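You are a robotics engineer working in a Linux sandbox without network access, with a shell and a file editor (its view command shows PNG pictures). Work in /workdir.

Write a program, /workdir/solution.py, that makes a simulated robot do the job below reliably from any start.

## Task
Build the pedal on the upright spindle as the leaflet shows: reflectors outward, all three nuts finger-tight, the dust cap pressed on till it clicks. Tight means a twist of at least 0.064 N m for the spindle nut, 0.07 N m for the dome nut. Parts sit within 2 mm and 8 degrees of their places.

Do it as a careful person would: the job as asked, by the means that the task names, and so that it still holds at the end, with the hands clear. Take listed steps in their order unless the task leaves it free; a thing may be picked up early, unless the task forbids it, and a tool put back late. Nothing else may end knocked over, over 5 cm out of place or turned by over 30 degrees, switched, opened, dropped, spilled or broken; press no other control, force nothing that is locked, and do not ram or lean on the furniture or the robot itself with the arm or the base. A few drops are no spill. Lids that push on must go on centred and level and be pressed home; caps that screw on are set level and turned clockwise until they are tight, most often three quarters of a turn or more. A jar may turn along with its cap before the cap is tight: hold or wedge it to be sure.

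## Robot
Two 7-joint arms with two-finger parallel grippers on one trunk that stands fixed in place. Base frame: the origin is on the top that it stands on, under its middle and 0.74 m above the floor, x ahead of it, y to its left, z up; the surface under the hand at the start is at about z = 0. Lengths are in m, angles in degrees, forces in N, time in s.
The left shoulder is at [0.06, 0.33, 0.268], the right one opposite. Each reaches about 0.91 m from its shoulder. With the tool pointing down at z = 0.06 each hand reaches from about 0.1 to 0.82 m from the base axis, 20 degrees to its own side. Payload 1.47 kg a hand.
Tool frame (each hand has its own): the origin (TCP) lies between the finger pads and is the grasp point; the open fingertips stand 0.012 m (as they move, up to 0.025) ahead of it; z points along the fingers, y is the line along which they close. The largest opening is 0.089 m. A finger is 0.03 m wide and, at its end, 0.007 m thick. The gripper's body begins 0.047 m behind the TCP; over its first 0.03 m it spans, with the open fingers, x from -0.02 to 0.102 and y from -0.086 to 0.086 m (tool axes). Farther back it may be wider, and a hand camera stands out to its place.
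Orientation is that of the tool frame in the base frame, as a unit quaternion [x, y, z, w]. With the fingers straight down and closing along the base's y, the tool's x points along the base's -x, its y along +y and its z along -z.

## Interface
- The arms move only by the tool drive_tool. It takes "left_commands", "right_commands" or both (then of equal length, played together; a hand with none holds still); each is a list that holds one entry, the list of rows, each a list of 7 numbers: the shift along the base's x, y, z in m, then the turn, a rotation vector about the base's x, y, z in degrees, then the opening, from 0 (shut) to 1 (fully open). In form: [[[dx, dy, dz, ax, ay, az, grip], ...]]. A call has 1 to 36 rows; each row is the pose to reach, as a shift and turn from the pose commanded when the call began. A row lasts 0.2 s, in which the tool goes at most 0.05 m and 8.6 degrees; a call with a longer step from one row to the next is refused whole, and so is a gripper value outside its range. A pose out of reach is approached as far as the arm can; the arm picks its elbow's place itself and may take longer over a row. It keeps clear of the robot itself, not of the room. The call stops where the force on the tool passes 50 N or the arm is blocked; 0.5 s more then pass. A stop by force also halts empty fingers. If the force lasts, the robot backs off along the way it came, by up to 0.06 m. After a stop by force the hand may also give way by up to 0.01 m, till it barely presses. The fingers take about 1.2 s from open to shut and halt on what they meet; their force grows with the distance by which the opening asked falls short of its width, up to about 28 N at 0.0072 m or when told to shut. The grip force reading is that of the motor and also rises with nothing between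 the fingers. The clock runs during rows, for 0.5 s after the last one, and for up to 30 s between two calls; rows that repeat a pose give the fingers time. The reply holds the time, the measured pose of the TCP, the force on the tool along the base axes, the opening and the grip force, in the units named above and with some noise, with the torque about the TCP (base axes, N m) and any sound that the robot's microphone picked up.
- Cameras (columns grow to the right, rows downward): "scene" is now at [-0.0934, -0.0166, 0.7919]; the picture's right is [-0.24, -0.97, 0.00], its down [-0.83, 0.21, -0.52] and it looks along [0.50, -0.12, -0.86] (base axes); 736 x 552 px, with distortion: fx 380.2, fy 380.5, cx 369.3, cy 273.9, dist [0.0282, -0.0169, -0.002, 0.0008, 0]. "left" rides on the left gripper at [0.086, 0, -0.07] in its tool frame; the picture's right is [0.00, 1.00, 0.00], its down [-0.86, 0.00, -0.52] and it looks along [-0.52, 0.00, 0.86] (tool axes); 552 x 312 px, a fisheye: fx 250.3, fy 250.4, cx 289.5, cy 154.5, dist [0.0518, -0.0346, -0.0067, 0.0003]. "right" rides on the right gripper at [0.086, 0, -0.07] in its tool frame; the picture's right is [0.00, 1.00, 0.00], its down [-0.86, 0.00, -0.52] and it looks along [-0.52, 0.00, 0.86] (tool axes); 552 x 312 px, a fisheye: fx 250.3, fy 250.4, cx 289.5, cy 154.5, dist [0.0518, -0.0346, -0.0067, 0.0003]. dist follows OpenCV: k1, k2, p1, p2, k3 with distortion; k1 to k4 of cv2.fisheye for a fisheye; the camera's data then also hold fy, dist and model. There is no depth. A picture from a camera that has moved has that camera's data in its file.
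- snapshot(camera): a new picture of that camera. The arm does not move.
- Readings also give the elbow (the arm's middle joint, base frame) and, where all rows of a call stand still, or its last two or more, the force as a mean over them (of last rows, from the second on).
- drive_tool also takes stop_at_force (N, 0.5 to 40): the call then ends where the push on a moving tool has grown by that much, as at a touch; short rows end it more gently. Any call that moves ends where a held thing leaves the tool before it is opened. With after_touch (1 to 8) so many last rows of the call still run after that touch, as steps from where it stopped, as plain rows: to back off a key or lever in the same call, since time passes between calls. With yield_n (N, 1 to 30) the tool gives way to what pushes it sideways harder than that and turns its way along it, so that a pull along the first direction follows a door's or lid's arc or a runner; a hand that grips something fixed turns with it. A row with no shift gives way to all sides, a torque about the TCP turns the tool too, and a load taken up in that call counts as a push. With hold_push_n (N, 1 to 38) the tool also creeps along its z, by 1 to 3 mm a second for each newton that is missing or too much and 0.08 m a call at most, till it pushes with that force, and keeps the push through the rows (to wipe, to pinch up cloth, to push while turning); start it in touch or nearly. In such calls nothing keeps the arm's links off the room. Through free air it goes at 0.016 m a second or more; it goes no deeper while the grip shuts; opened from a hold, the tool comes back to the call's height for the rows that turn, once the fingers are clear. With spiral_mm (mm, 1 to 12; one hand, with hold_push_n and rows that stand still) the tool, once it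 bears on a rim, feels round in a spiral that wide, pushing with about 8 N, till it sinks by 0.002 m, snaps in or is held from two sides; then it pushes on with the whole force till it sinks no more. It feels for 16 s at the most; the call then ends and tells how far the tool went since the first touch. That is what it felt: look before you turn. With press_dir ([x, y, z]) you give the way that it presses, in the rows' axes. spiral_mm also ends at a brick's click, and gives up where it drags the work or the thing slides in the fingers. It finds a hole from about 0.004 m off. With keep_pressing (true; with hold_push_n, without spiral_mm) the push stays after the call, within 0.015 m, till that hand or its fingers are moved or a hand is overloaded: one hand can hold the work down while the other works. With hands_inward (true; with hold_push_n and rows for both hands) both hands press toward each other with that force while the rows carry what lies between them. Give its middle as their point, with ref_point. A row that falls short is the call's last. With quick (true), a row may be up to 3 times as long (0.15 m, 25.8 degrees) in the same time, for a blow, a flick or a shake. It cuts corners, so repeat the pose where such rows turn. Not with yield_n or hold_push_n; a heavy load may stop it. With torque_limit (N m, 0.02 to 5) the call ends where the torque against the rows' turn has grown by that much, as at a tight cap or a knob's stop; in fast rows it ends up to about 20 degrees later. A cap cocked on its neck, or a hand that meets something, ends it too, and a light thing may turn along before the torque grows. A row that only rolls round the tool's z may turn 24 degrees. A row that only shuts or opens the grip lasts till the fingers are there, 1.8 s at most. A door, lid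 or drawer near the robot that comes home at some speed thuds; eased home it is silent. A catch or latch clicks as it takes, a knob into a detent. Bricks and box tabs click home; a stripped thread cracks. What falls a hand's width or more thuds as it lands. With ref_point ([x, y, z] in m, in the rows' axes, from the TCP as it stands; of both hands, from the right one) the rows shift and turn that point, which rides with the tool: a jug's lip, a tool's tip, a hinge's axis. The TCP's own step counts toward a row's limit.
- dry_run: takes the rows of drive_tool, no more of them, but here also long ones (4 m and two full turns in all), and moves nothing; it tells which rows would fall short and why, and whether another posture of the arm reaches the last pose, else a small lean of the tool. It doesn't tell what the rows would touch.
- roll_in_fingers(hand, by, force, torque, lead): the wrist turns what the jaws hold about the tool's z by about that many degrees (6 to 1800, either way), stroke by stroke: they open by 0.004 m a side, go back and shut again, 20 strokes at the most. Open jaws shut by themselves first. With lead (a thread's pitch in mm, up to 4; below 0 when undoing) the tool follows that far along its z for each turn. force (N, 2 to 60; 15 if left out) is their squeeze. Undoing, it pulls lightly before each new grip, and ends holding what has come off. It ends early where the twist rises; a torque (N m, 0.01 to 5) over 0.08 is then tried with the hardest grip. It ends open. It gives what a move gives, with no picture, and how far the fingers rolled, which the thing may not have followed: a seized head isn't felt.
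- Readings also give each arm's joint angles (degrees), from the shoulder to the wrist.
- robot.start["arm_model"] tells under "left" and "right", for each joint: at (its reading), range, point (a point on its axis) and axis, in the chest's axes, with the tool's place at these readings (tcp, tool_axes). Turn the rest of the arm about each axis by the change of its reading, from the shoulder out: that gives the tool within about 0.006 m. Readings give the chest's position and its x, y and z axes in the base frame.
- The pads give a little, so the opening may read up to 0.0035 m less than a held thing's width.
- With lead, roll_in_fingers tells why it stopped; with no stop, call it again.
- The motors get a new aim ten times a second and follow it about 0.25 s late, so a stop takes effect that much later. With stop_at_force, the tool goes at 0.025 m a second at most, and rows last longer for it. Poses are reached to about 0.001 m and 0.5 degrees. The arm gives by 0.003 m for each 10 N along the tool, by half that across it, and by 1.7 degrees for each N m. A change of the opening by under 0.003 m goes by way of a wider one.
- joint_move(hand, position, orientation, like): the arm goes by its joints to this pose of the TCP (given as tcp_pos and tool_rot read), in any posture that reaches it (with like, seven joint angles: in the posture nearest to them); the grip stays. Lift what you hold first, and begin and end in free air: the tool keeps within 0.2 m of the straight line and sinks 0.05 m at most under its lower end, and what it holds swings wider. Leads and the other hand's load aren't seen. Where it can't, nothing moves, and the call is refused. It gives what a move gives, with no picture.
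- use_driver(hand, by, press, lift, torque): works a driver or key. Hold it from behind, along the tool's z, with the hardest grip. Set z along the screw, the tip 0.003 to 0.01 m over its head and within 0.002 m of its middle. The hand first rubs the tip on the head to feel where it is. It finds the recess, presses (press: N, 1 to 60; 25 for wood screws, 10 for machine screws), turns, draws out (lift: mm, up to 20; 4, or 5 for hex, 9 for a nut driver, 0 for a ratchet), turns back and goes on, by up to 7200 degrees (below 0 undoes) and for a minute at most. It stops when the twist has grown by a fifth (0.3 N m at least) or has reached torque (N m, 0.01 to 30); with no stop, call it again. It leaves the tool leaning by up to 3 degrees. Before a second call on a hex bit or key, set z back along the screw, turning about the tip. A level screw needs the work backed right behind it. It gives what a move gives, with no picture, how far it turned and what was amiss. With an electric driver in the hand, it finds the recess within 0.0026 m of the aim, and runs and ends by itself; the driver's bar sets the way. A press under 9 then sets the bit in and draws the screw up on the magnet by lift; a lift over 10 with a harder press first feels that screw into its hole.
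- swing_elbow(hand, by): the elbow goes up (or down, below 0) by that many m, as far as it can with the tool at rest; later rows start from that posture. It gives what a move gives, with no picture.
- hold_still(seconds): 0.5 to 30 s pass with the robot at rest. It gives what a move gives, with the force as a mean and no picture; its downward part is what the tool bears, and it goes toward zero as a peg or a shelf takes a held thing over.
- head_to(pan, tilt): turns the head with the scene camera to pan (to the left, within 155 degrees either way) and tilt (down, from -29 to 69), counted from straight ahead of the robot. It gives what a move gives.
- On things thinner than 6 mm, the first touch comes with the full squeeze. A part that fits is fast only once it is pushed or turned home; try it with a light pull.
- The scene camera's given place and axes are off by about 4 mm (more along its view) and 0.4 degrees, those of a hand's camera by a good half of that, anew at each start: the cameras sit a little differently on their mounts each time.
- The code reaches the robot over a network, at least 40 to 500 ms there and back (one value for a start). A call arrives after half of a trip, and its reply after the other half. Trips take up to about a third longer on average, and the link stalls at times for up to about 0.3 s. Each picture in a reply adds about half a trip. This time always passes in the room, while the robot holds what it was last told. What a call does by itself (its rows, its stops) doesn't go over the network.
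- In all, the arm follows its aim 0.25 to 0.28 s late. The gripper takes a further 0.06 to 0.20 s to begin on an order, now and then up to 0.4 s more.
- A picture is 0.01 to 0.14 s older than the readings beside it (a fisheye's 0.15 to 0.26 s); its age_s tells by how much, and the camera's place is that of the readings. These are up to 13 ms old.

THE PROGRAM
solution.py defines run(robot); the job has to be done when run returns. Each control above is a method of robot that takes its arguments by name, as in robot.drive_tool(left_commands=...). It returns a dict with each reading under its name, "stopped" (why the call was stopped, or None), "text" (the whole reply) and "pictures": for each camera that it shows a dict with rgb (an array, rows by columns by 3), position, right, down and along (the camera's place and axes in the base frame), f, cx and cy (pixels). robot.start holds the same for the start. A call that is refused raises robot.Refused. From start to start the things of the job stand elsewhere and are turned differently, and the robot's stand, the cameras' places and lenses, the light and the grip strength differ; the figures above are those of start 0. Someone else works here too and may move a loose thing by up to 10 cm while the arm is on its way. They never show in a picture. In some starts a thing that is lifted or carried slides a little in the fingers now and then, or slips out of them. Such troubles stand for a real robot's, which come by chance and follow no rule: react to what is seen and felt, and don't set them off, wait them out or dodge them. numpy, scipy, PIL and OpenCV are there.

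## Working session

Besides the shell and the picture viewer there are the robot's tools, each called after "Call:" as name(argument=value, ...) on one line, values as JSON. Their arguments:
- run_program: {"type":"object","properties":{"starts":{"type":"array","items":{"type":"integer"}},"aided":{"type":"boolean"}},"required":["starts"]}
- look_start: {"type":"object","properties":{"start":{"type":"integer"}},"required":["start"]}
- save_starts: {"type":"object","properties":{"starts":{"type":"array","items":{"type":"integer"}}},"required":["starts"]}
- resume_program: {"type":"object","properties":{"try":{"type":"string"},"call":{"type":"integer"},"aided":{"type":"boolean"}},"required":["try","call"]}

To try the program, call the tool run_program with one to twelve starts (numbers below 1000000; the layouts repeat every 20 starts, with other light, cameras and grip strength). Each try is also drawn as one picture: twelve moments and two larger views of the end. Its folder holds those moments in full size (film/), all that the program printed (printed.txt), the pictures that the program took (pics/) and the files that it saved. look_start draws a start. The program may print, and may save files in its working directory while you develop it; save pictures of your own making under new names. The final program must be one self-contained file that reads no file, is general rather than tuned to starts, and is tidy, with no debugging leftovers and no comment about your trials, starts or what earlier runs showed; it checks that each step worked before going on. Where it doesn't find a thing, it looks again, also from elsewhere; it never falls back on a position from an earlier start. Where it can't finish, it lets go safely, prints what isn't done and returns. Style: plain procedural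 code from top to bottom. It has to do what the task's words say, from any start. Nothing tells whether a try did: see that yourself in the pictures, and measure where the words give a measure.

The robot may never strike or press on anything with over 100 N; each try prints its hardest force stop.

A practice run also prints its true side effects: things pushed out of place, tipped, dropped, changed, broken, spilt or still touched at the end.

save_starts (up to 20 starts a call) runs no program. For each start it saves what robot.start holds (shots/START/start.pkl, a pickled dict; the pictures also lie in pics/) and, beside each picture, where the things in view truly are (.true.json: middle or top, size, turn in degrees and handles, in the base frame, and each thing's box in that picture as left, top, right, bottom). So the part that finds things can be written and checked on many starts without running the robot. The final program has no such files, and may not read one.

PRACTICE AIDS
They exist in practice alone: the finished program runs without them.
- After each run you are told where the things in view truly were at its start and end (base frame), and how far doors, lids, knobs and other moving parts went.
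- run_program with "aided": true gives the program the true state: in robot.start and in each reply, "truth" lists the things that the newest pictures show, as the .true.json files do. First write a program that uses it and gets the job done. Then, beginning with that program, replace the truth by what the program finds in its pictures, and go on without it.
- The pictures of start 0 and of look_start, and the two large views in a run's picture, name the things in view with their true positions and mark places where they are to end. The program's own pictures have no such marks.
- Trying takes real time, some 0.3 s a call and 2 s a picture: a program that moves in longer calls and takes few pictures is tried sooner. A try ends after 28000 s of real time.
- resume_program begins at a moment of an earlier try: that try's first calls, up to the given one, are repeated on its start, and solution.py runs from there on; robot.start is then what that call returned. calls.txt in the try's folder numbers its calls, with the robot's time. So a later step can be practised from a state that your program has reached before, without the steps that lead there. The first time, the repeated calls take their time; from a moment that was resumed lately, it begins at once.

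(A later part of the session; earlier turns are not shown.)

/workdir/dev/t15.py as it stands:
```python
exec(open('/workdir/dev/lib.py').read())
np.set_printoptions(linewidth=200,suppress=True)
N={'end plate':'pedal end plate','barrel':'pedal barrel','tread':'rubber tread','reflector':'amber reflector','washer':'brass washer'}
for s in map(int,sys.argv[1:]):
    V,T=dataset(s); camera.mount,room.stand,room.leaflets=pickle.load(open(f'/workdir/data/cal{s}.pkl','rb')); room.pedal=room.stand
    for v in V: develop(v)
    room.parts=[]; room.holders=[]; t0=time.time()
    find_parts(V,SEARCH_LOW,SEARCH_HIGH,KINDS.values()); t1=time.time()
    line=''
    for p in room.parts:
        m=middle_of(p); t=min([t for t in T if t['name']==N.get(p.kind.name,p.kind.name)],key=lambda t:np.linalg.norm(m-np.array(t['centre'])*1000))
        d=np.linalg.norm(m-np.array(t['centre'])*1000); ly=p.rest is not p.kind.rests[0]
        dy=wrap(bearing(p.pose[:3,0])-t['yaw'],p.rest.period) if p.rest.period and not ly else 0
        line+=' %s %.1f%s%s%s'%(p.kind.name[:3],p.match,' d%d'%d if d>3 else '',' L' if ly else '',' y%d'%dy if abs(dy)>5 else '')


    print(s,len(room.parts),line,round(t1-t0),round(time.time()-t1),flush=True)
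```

```bash
cd /workdir; export OMP_NUM_THREADS=1 OPENBLAS_NUM_THREADS=1; cp -r src bak/src_033; nohup nice python3 dev/t15.py $(seq 0 19) > /tmp/t15.out 2>&1 &
```

```text
(no output)
```

Call:
run_program(starts=[3,9,6,12], aided=true)

```text
start 3: the program ran to its end; ended at 2107 s after 1377 calls; force stops 1, the hardest at 50 N; side effects: none; picture: runs/033_start3/film.png
truly, at the start (base frame, m): large bearing middle [0.308, -0.002, 0.025], turned -91.0 degrees; pedal barrel middle [0.286, -0.145, 0.043], turned 6.0 degrees; small bearing middle [0.307, -0.07, 0.025], turned -91.0 degrees; brass washer middle [0.368, -0.004, 0.023], turned -91.0 degrees; pedal end plate middle [0.347, -0.322, 0.019], turned -105.0 degrees; rubber tread middle [0.464, -0.168, 0.031], turned 4.0 degrees; amber reflector middle [0.39, -0.367, 0.041], turned -15.0 degrees; rubber tread middle [0.177, -0.11, 0.031], turned 180.0 degrees; amber reflector middle [0.407, -0.305, 0.041], turned -15.0 degrees; spindle nut middle [0.367, -0.072, 0.025], turned -91.0 degrees; dust cap middle [0.088, -0.081, 0.01], turned -144.0 degrees; dome nut middle [0.435, -0.131, 0.007], turned 126.0 degrees; dome nut middle [0.393, -0.397, 0.017], turned -141.0 degrees; spoke guard middle [0.451, 0.11, 0.077], turned -90.0 degrees; shiny twenty-eight-tooth sprocket middle [0.403, 0.11, 0.065], turned -90.0 degrees; shiny sixteen-tooth sprocket middle [0.354, 0.11, 0.041], turned -90.0 degrees
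truly, at the end (base frame, m): large bearing middle [0.348, -0.18, 0.039], turned -101.0 degrees; pedal barrel middle [0.348, -0.181, 0.078], turned -89.0 degrees; small bearing middle [0.348, -0.18, 0.118], turned -119.0 degrees; brass washer middle [0.348, -0.18, 0.122], turned -114.0 degrees; pedal end plate middle [0.348, -0.181, 0.109], turned -90.0 degrees; rubber tread middle [0.348, -0.21, 0.077], turned -90.0 degrees; amber reflector middle [0.348, -0.218, 0.076], turned 91.0 degrees; rubber tread middle [0.347, -0.151, 0.077], turned 89.0 degrees; amber reflector middle [0.348, -0.143, 0.076], turned 90.0 degrees; spindle nut middle [0.348, -0.18, 0.126], turned 64.0 degrees; dust cap middle [0.348, -0.181, 0.126], turned -174.0 degrees; dome nut middle [0.348, -0.21, 0.117], turned 169.0 degrees; dome nut middle [0.347, -0.152, 0.117], turned 45.0 degrees; peg board middle [0.379, -0.038, 0.019], turned -91.0 degrees; peg board middle [0.377, -0.33, 0.012], turned -105.0 degrees; leaflet middle [0.617, -0.203, 0.133], turned -87.0 degrees
1518 Trying again: the hand can't bring the dome nut to its place.
1562 Trying again: the hand can't bring the dome nut to its place.
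1864 Trying again: the dust cap is not where it was.
1869 Trying again: the hand fell short.
2102 The pedal is built.
2107 END real 2066 cpu 154

start 9: the program ran to its end; ended at 2867 s after 1699 calls; force stops 0; side effects: none; picture: runs/033_start9/film.png
truly, at the start (base frame, m): large bearing middle [0.194, -0.222, 0.025], turned -86.0 degrees; pedal barrel middle [0.147, -0.467, 0.042], turned -56.0 degrees; small bearing middle [0.199, -0.29, 0.025], turned -86.0 degrees; brass washer middle [0.254, -0.218, 0.023], turned -86.0 degrees; pedal end plate middle [0.326, -0.535, 0.019], turned -90.0 degrees; rubber tread middle [0.272, -0.634, 0.031], turned 12.0 degrees; amber reflector middle [0.38, -0.567, 0.041], turned 0.0 degrees; rubber tread middle [0.159, -0.588, 0.031], turned 168.0 degrees; amber reflector middle [0.38, -0.503, 0.041], turned 0.0 degrees; spindle nut middle [0.258, -0.286, 0.025], turned -86.0 degrees; dust cap middle [0.283, -0.375, 0.01], turned -54.0 degrees; dome nut middle [0.428, -0.556, 0.017], turned 59.0 degrees; dome nut middle [0.281, -0.581, 0.017], turned -146.0 degrees; spoke guard middle [0.451, -0.09, 0.077], turned -90.0 degrees; shiny twenty-eight-tooth sprocket middle [0.403, -0.09, 0.065], turned -90.0 degrees; sprocket spacer middle [0.449, 0.032, 0.027], turned -90.0 degrees
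truly, at the end (base frame, m): large bearing middle [0.348, -0.38, 0.039], turned -144.0 degrees; pedal barrel middle [0.349, -0.38, 0.078], turned -90.0 degrees; small bearing middle [0.348, -0.38, 0.118], turned -124.0 degrees; brass washer middle [0.349, -0.38, 0.122], turned -167.0 degrees; pedal end plate middle [0.349, -0.381, 0.109], turned 90.0 degrees; rubber tread middle [0.349, -0.409, 0.077], turned -90.0 degrees; amber reflector middle [0.349, -0.418, 0.076], turned 90.0 degrees; rubber tread middle [0.349, -0.351, 0.077], turned 91.0 degrees; amber reflector middle [0.348, -0.342, 0.076], turned 91.0 degrees; spindle nut middle [0.348, -0.38, 0.126], turned -105.0 degrees; dust cap middle [0.348, -0.38, 0.126], turned 11.0 degrees; dome nut middle [0.348, -0.351, 0.117], turned -72.0 degrees; dome nut middle [0.349, -0.409, 0.117], turned 102.0 degrees; leaflet middle [0.596, -0.424, 0.133], turned -94.0 degrees; peg board middle [0.268, -0.251, 0.019], turned -86.0 degrees; peg board middle [0.358, -0.535, 0.012], turned -90.0 degrees
642 Trying again: the washer finds no way on.
1486 Trying again: the end plate slipped out of the fingers.
1668 Trying again: the fingers missed the end plate.
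1709 Trying again: the fingers missed the end plate.
1751 Trying again: the fingers missed the end plate.
1786 Trying again: a finger met something beside the end plate.
2442 Trying again: the dome nut finds no way on.
2863 The pedal is built.
2867 END real 2693 cpu 165

start 6: the program ran to its end; ended at 2345 s after 1594 calls; force stops 0; side effects: none; picture: runs/033_start6/film.png
truly, at the start (base frame, m): large bearing middle [0.232, 0.041, 0.025], turned -90.0 degrees; pedal barrel middle [0.111, -0.152, 0.042], turned 142.0 degrees; small bearing middle [0.232, -0.027, 0.025], turned -90.0 degrees; brass washer middle [0.292, 0.041, 0.023], turned -90.0 degrees; pedal end plate middle [0.292, -0.27, 0.019], turned -92.0 degrees; rubber tread middle [0.224, -0.315, 0.041], turned -1.0 degrees; amber reflector middle [0.345, -0.304, 0.041], turned -2.0 degrees; rubber tread middle [0.217, -0.072, 0.012], turned 74.0 degrees; amber reflector middle [0.348, -0.24, 0.041], turned -2.0 degrees; spindle nut middle [0.292, -0.027, 0.025], turned -90.0 degrees; dust cap middle [0.389, -0.127, 0.01], turned 59.0 degrees; dome nut middle [0.195, -0.19, 0.007], turned -66.0 degrees; dome nut middle [0.193, -0.242, 0.007], turned -45.0 degrees; spoke guard middle [0.401, 0.16, 0.077], turned -90.0 degrees; shiny twenty-eight-tooth sprocket middle [0.353, 0.16, 0.065], turned -90.0 degrees; shiny twenty-tooth sprocket middle [0.256, 0.16, 0.049], turned -90.0 degrees
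truly, at the end (base frame, m): large bearing middle [0.298, -0.13, 0.039], turned -103.0 degrees; pedal barrel middle [0.298, -0.13, 0.078], turned -90.0 degrees; small bearing middle [0.298, -0.13, 0.118], turned -130.0 degrees; brass washer middle [0.298, -0.13, 0.122], turned -114.0 degrees; pedal end plate middle [0.298, -0.13, 0.109], turned -90.0 degrees; rubber tread middle [0.298, -0.101, 0.077], turned 90.0 degrees; amber reflector middle [0.298, -0.093, 0.076], turned 90.0 degrees; rubber tread middle [0.298, -0.159, 0.077], turned -89.0 degrees; amber reflector middle [0.298, -0.168, 0.076], turned 91.0 degrees; spindle nut middle [0.298, -0.13, 0.126], turned -104.0 degrees; dust cap middle [0.298, -0.13, 0.127], turned 10.0 degrees; dome nut middle [0.298, -0.101, 0.117], turned -88.0 degrees; dome nut middle [0.298, -0.159, 0.117], turned 48.0 degrees; peg board middle [0.304, 0.006, 0.019], turned -90.0 degrees; peg board middle [0.323, -0.271, 0.012], turned -92.0 degrees; leaflet middle [0.552, -0.183, 0.133], turned -87.0 degrees
1430 Trying again: the hand can't bring the dome nut to its place.
1475 Trying again: the hand can't bring the dome nut to its place.
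1794 Trying again: the hand can't bring the dome nut to its place.
1846 Trying again: the dome nut slipped out of the fingers.
2340 The pedal is built.
2345 END real 2312 cpu 181

start 12: the program ran to its end; ended at 2170 s after 1670 calls; force stops 0; side effects: none; picture: runs/033_start12/film.png
truly, at the start (base frame, m): large bearing middle [0.286, 0.009, 0.025], turned -90.0 degrees; pedal barrel middle [0.158, -0.063, 0.042], turned 132.0 degrees; small bearing middle [0.286, -0.059, 0.025], turned -90.0 degrees; brass washer middle [0.346, 0.009, 0.023], turned -90.0 degrees; pedal end plate middle [0.342, -0.34, 0.019], turned -90.0 degrees; rubber tread middle [0.177, -0.261, 0.031], turned 90.0 degrees; amber reflector middle [0.396, -0.372, 0.041], turned 0.0 degrees; rubber tread middle [0.287, -0.448, 0.031], turned -154.0 degrees; amber reflector middle [0.396, -0.308, 0.041], turned 0.0 degrees; spindle nut middle [0.346, -0.059, 0.025], turned -90.0 degrees; dust cap middle [0.195, -0.14, 0.01], turned 86.0 degrees; dome nut middle [0.194, -0.207, 0.007], turned 44.0 degrees; dome nut middle [0.25, -0.19, 0.007], turned -24.0 degrees; spoke guard middle [0.451, 0.11, 0.077], turned -90.0 degrees; shiny twenty-eight-tooth sprocket middle [0.403, 0.11, 0.065], turned -90.0 degrees; leaflet middle [0.447, -0.71, 0.133], turned -90.0 degrees
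truly, at the end (base frame, m): large bearing middle [0.348, -0.18, 0.039], turned -118.0 degrees; pedal barrel middle [0.348, -0.181, 0.078], turned 89.0 degrees; small bearing middle [0.348, -0.18, 0.118], turned -126.0 degrees; brass washer middle [0.348, -0.18, 0.122], turned -139.0 degrees; pedal end plate middle [0.338, -0.346, 0.019], turned -91.0 degrees; rubber tread middle [0.348, -0.21, 0.077], turned -91.0 degrees; amber reflector middle [0.132, 0.09, 0.002], turned 104.0 degrees; rubber tread middle [0.349, -0.152, 0.077], turned 89.0 degrees; amber reflector middle [0.349, -0.143, 0.076], turned 89.0 degrees; spindle nut middle [0.348, -0.18, 0.126], turned -103.0 degrees; dust cap middle [0.195, -0.14, 0.01], turned 86.0 degrees; dome nut middle [0.194, -0.207, 0.007], turned 44.0 degrees; dome nut middle [0.25, -0.19, 0.007], turned -24.0 degrees; leaflet middle [0.59, -0.215, 0.133], turned -89.0 degrees; peg board middle [0.371, -0.347, 0.012], turned -94.0 degrees; lockring middle [0.253, 0.4, 0.007], turned -90.0 degrees
771 Trying again: the tread slipped out of the fingers.
903 Trying again: the tread slipped out of the fingers.
1200 Trying again: the reflector slipped out of the fingers.
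1417 Trying again: a finger met something beside the reflector.
1443 Trying again: a finger met something beside the reflector.
1507 Trying again: the hand can't get at the reflector.
1549 Trying again: a finger met something beside the reflector.
1574 Trying again: a finger met something beside the reflector.
1654 Trying again: the fingers missed the reflector.
1684 Trying again: the fingers missed the reflector.
1716 Trying again: the fingers missed the reflector.
1746 Trying again: the fingers missed the reflector.
1746 Trying again: the reflector could not be picked up.
1816 Trying again: the hand can't get at the reflector.
1863 Trying again: a finger met something beside the reflector.
1875 Trying again: the hand can't get at the reflector.
1920 Trying again: a finger met something beside the reflector.
1944 Trying again: the reflector is not where it was.
1957 Trying again: the hand can't get at the reflector.
2009 Trying again: the reflector is not where it was.
2039 Trying again: a finger met something beside the reflector.
2122 Trying again: the hand can't bring the reflector to its place.
2157 Trying again: the hand finds no place to look from.
2164 Not done: reflector, end plate, dome nut, dome nut, dust cap, because the reflector could not be fitted.
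2170 END real 1814 cpu 264
```

```bash
cd /workdir; cat /tmp/t15.out | cut -c1-220; python3 dev/sum.py 033_start3 033_start9 033_start6 033_start12 | cut -c1-330
```

```text
0 13  end 1.1 bar 1.1 tre 1.0 tre 1.0 dus 1.1 ref 1.1 ref 0.9 sma 1.1 lar 0.9 was 1.0 spi 1.0 y-29 dom 1.0 dom 0.6 y17 46 0
1 13  end 1.0 bar 1.2 tre 1.0 tre 1.1 dus 1.0 ref 1.0 ref 1.0 sma 1.1 lar 1.1 was 1.0 spi 1.0 y-29 dom 1.1 y-6 dom 0.9 22 0
2 13  end 1.0 bar 1.0 tre 1.2 tre 0.9 dus 1.0 ref 1.0 ref 0.9 sma 1.1 lar 1.1 was 1.0 spi 1.0 y-29 dom 0.9 dom 0.9 28 0
3 13  end 1.1 bar 0.8 tre 1.1 tre 1.1 dus 1.0 ref 1.1 ref 1.0 sma 1.1 lar 1.0 was 1.1 spi 1.0 y28 dom 0.9 dom 0.7 L 104 0
4 13  end 1.0 bar 1.0 tre 1.0 tre 1.0 dus 1.1 ref 0.9 ref 0.9 sma 1.2 lar 1.0 was 1.0 spi 1.0 y-29 dom 0.7 dom 0.7 76 0
5 13  end 1.1 bar 1.1 tre 1.2 tre 1.0 dus 1.0 ref 1.0 ref 1.0 sma 1.1 lar 1.0 was 1.0 spi 1.0 y29 dom 0.9 dom 0.6 41 0
6 13  end 1.1 bar 1.2 tre 1.2 L tre 1.0 dus 1.1 ref 1.1 ref 1.0 sma 1.0 lar 1.0 was 1.0 spi 1.1 y29 dom 0.9 dom 0.8 47 0
7 13  end 1.1 bar 1.1 tre 1.1 tre 1.1 L dus 1.1 ref 1.1 ref 1.0 sma 1.0 lar 1.1 was 1.0 spi 1.1 y29 dom 1.0 dom 0.8 L 51 0
8 13  end 1.1 bar 1.1 tre 1.0 tre 1.0 L dus 1.0 ref 1.1 ref 1.1 sma 1.1 lar 0.9 was 1.0 spi 1.0 y28 dom 1.1 dom 1.0 34 0
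9 13  end 1.0 bar 1.1 tre 1.1 tre 1.0 dus 1.0 ref 1.0 ref 1.1 sma 0.9 lar 1.0 was 1.1 spi 1.0 y26 dom 1.3 dom 1.2 29 0
10 13  end 1.1 bar 1.1 tre 1.1 tre 0.9 dus 1.1 ref 1.0 ref 1.0 sma 0.7 d12 lar 1.0 was 1.1 spi 1.0 y29 dom 0.9 dom 0.8 45 0
11 13  end 1.0 bar 1.2 tre 1.3 L tre 1.1 dus 0.9 ref 1.0 ref 1.0 sma 1.1 lar 1.0 was 1.1 spi 1.0 y-29 dom 1.1 dom 0.6 L 61 0
12 13  end 1.1 bar 1.1 tre 1.2 tre 1.1 dus 1.1 ref 1.0 ref 1.1 sma 1.1 lar 1.1 was 1.1 spi 1.0 y29 dom 0.9 dom 0.8 d3 L 49 0
13 13  end 1.1 bar 0.9 y-5 tre 1.1 tre 1.1 dus 1.1 ref 1.0 ref 1.0 sma 1.1 lar 1.0 was 1.0 spi 1.0 y29 dom 1.4 y-6 dom 0.8 22 0
14 13  end 1.1 bar 1.1 tre 1.1 tre 1.0 dus 1.0 ref 1.0 ref 1.0 sma 1.1 lar 0.9 was 0.9 spi 1.0 y-29 dom 1.0 y13 dom 1.0 y-5 23 0
15 13  end 1.0 bar 1.1 tre 1.1 tre 1.0 dus 1.1 ref 1.0 ref 0.9 sma 1.0 lar 1.0 was 0.9 spi 1.0 y29 dom 0.9 y23 dom 0.7 y-5 42 0
16 13  end 1.0 bar 1.0 tre 1.0 tre 1.0 dus 1.1 ref 0.9 ref 0.9 sma 1.0 lar 0.9 was 0.9 spi 1.0 y29 dom 1.1 dom 0.6 y8 39 0
17 13  end 1.1 bar 1.1 tre 1.2 tre 1.1 dus 1.1 ref 1.1 ref 1.2 sma 1.0 lar 1.2 was 1.0 spi 1.0 y29 dom 1.1 dom 1.0 20 0
18 13  end 1.1 bar 1.1 tre 1.1 tre 1.0 dus 1.1 ref 1.1 ref 1.0 sma 1.1 lar 1.1 was 1.0 spi 1.0 y29 dom 1.0 dom 0.9 y-8 21 0
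19 13  end 1.0 bar 1.1 tre 1.0 tre 1.0 dus 1.1 ref 1.1 ref 1.2 sma 1.0 lar 1.0 was 1.1 spi 1.0 y-29 dom 1.5 dom 0.8 21 0
== 033_start3
 put_down
204 large_bearing: in0 sl0 [lar p0 m1.41 t2.0 r-0.2]
272 barrel: in0 sl0 [bar p-89 m1.11 t1.3 r0.2]
355 small_bearing: in0 sl0 mend_small_bearing push_down shake_barrel push_down [sma p-88 m1.00 t1.6 r-0.2]
456 washer: in1 sl1 [was p-87 m1.16 t1.6 r-0.4]
520 spindle_nut: [spi p-88 m0.91 t1.8 r0.4]
731 tread: in1 sl6 [tre p-86 m0.89 t2.3 r-0.3 y-1.9]
811 tread: in1 sl20 in1 [tre p-86 m1.02 t2.0 r-0.1 y-1.5]
952 reflector: [tre p-86 m0.87 t2.6 r-0.2 y-1.5] in1 sl2 [ref p-86 m1.11 t0.8 r-0.9]
1027 reflector: [tre p-86 m0.81 t2.4 r-0.2 y-0.2] in2 sl2 [ref p-86 m1.33 t2.3 r-0.8]
1107 end_plate: [tre p-86 m0.99 t2.3 r-0.3 y-1.5] [tre p-86 m0.93 t2.0 r0.0 y-0.8] in5 sl2 push_down [end p-86 m0.69 t1.2 r-0.5]
1224 dome_nut: in3 T T push_down [dom p-92 m0.00 t1.2 r-1.0]
1481 dome_nut: !the hand can't bring the dome nut to its place@1518 put_down
1533 dome_nut: !the hand can't bring the dome nut to its place@1561 put_down
1575 dome_nut: in1 T T push_down [dom p-99 m0.00 t1.2 r-0.8]
1811 dust_cap: !the dust cap is not where it was@1863 !the hand fell short@1868
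1870 dust_cap: close:NOT search put_down sl2 in2 mend_dust_cap push_down snap [dus p-100 m0.69 t1.9 r0.6] square_pedal turn_by [end p-90 m0.74 t1.3 r-0.5]
== 033_start9
131 large_bearing: in0 sl0 [lar p0 m1.07 t1.8 r0.5]
241 barrel: in0 sl1 [bar p90 m1.10 t1.3 r0.0]
321 small_bearing: in2 sl0 mend_small_bearing push_down [sma p90 m0.69 t1.3 r-0.2]
424 washer: SLIDE[-0.2, 0.3, -2.4][0.0, 0.0, -0.0] !the washer finds no way on@641 put_down
664 washer: in1 sl0 [was p90 m1.30 t1.6 r0.1]
736 spindle_nut: [spi p90 m0.84 t1.9 r0.7]
939 tread: in2 sl12 [tre p88 m0.96 t2.0 r-0.4 y1.8]
1078 tread: put_down in0 sl1 in0 [tre p88 m0.90 t2.4 r-0.5 y0.5]
1216 reflector: [tre p88 m0.79 t2.4 r-0.3 y1.3] in5 sl0 [ref p88 m1.26 t2.1 r-0.5]
1319 reflector: [tre p88 m0.84 t2.3 r-0.3 y1.6] in3 sl0 [ref p89 m1.22 t1.4 r-0.6]
1414 end_plate: [tre p89 m0.99 t2.2 r-0.0 y1.0] [tre p89 m1.03 t2.4 r-0.5 y0.5] !the end plate slipped out of the fingers@1486 take_stock
1576 end_plate: [tre p89 m0.89 t2.0 r-0.4 y0.9] [tre p89 m0.97 t2.0 r-0.1 y-0.3] !the fingers missed the end plate@1667 !the fingers missed the end plate@1709 !the fingers missed the end plate@1750 !a finger met something beside the end plate@1785 drag put_down in3 sl0 push_down [end p89 m0.83 t1.5 r-0.8]
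1975 dome_nut: in1 T T push_down [dom p87 m0.00 t1.5 r-0.9]
2236 dome_nut: SLIDE[-0.0, 0.1, -2.4][0.0, 0.1, 0.0] !the dome nut finds no way on@2442 put_down
2459 dome_nut: in1 T T push_down [dom p83 m0.00 t1.5 r-0.9]
2720 dust_cap: SLIDE[-0.2, 0.2, -1.7][-0.0, -0.6, 0.0] sl0 in1 mend_dust_cap push_down snap [dus p83 m0.78 t1.7 r-0.2] square_pedal turn_by pop snap [end p90 m0.73 t1.3 r-0.2]
== 033_start6
103 large_bearing: in0 sl0 [lar p-0 m1.22 t2.1 r-0.2]
205 barrel: in0 sl0 [bar p-90 m1.11 t1.6 r0.1]
282 small_bearing: in4 sl0 mend_small_bearing push_down [sma p-90 m0.76 t1.7 r1.5] mend_small_bearing push_down [sma p-90 m0.77 t1.7 r1.7]
387 washer: in2 sl0 [was p-90 m1.10 t1.7 r0.1]
454 spindle_nut: [spi p-90 m0.81 t1.8 r0.5]
641 tread: close:L SLIDE[0.3, 0.0, -1.8][-0.1, 13.5, 0.3] put_down close:L put_down in0 sl6 [tre p-90 m0.95 t2.3 r-0.7 y-0.0]
837 tread: in0 sl18 in1 [tre p-89 m0.90 t2.3 r-0.7 y-1.4]
989 reflector: [tre p-89 m0.98 t2.2 r-0.2 y1.4] in5 sl0 [ref p-89 m1.29 t1.0 r-0.7]
1081 reflector: [tre p-89 m0.92 t2.3 r-0.6 y-0.7] in2 sl0 [ref p-89 m1.59 t2.2 r-0.0]
1158 end_plate: [tre p-90 m0.97 t2.3 r-0.6 y0.3] [tre p-90 m1.08 t1.8 r-0.1 y-0.8] in4 sl1 push_down [end p-89 m0.81 t1.6 r-0.7]
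1268 dome_nut: close:NOT search put_down !the hand can't bring the dome nut to its place@1430 put_down
1444 dome_nut: !the hand can't bring the dome nut to its place@1475 put_down
1495 dome_nut: in1 T T push_down [dom p-97 m0.00 t1.6 r-0.9]
1744 dome_nut: !the hand can't bring the dome nut to its place@1793 put_down
1812 dome_nut: thud !the dome nut slipped out of the fingers@1846 take_stock
1922 dome_nut: close:L put_down in5 T T push_down [dom p-103 m0.00 t1.6 r-0.9]
2249 dust_cap: sl0 in1 mend_dust_cap push_down snap pop [dus p-102 m0.77 t1.8 r1.3] square_pedal turn_by [end p-88 m0.80 t1.6 r-0.1]
== 033_start12
114 large_bearing: in0 sl0 [lar p-0 m1.43 t2.0 r-0.2]
210 barrel: in0 sl0 [bar p90 m1.18 t1.5 r0.2]
285 small_bearing: in0 sl0 mend_small_bearing push_down [sma p90 m0.84 t1.3 r0.6]
352 washer: in0 sl0 [was p90 m1.28 t1.4 r0.3]
416 spindle_nut: [spi p89 m0.91 t1.8 r0.9]
618 tread: in0 sl0 [tre p88 m0.89 t2.2 r0.2 y-0.8]
691 tread: put_down !the tread slipped out of the fingers@771 take_stock
849 tread: close:L SLIDE[-0.3, 0.1, 0.6][-0.0, -10.1, 0.1] put_down thud, thud !the tread slipped out of the fingers@903 take_stock
976 tread: close:L SLIDE[1.3, 0.1, -2.3][-0.1, 7.6, 0.1] put_down SLIDE[1.4, 0.1, 1.6][0.0, 0.6, -0.1] close:L put_down in0 sl0 [tre p88 m1.03 t2.1 r-0.2 y-0.7]
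1157 reflector: [tre p89 m0.84 t2.4 r-0.5 y-0.6] !the reflector slipped out of the fingers@1199 take_stock
1275 reflector: [tre p89 m0.85 t2.3 r-0.3 y-0.4] in5 sl0 [ref p88 m0.77 t1.0 r-0.4]
1379 reflector: [tre p89 m0.88 t2.5 r-0.6 y-0.5] close:L !a finger met something beside the reflector@1417 close:L !a finger met something beside the reflector@1442 close:L drag close:L drag !the hand can't get at the reflector@1507
1510 reflector: [tre p89 m1.02 t2.3 r-0.3 y-0.7] close:L !a finger met something beside the reflector@1549 close:L !a finger met something beside the reflector@1573 close:L drag close:L !the fingers missed the reflector@1654 close:L !the fingers missed the reflector@1684 close:L !the fingers missed the reflector@1715 close:L !th
1748 reflector: [tre p89 m0.85 t2.4 r-0.3 y-0.6] close:NOT search close:L drag !the hand can't get at the reflector@1816
1819 reflector: [tre p88 m0.99 t2.4 r-0.5 y-0.7] close:L !a finger met something beside the reflector@1863 close:L drag !the hand can't get at the reflector@1874
1878 reflector: [tre p89 m0.88 t2.4 r-0.2 y-0.8] close:L !a finger met something beside the reflector@1920 close:L !the reflector is not where it was@1944 close:L drag !the hand can't get at the reflector@1956
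1960 reflector: [tre p89 m0.86 t2.4 r-0.5 y-0.9] close:L !the reflector is not where it was@2009 close:L !a finger met something beside the reflector@2039 close:NOT search close:L !the hand can't bring the reflector to its place@2122 put_down
2140 reflector: [tre p88 m1.00 t2.4 r-0.4 y-0.4] !the hand finds no place to look from@2156
```

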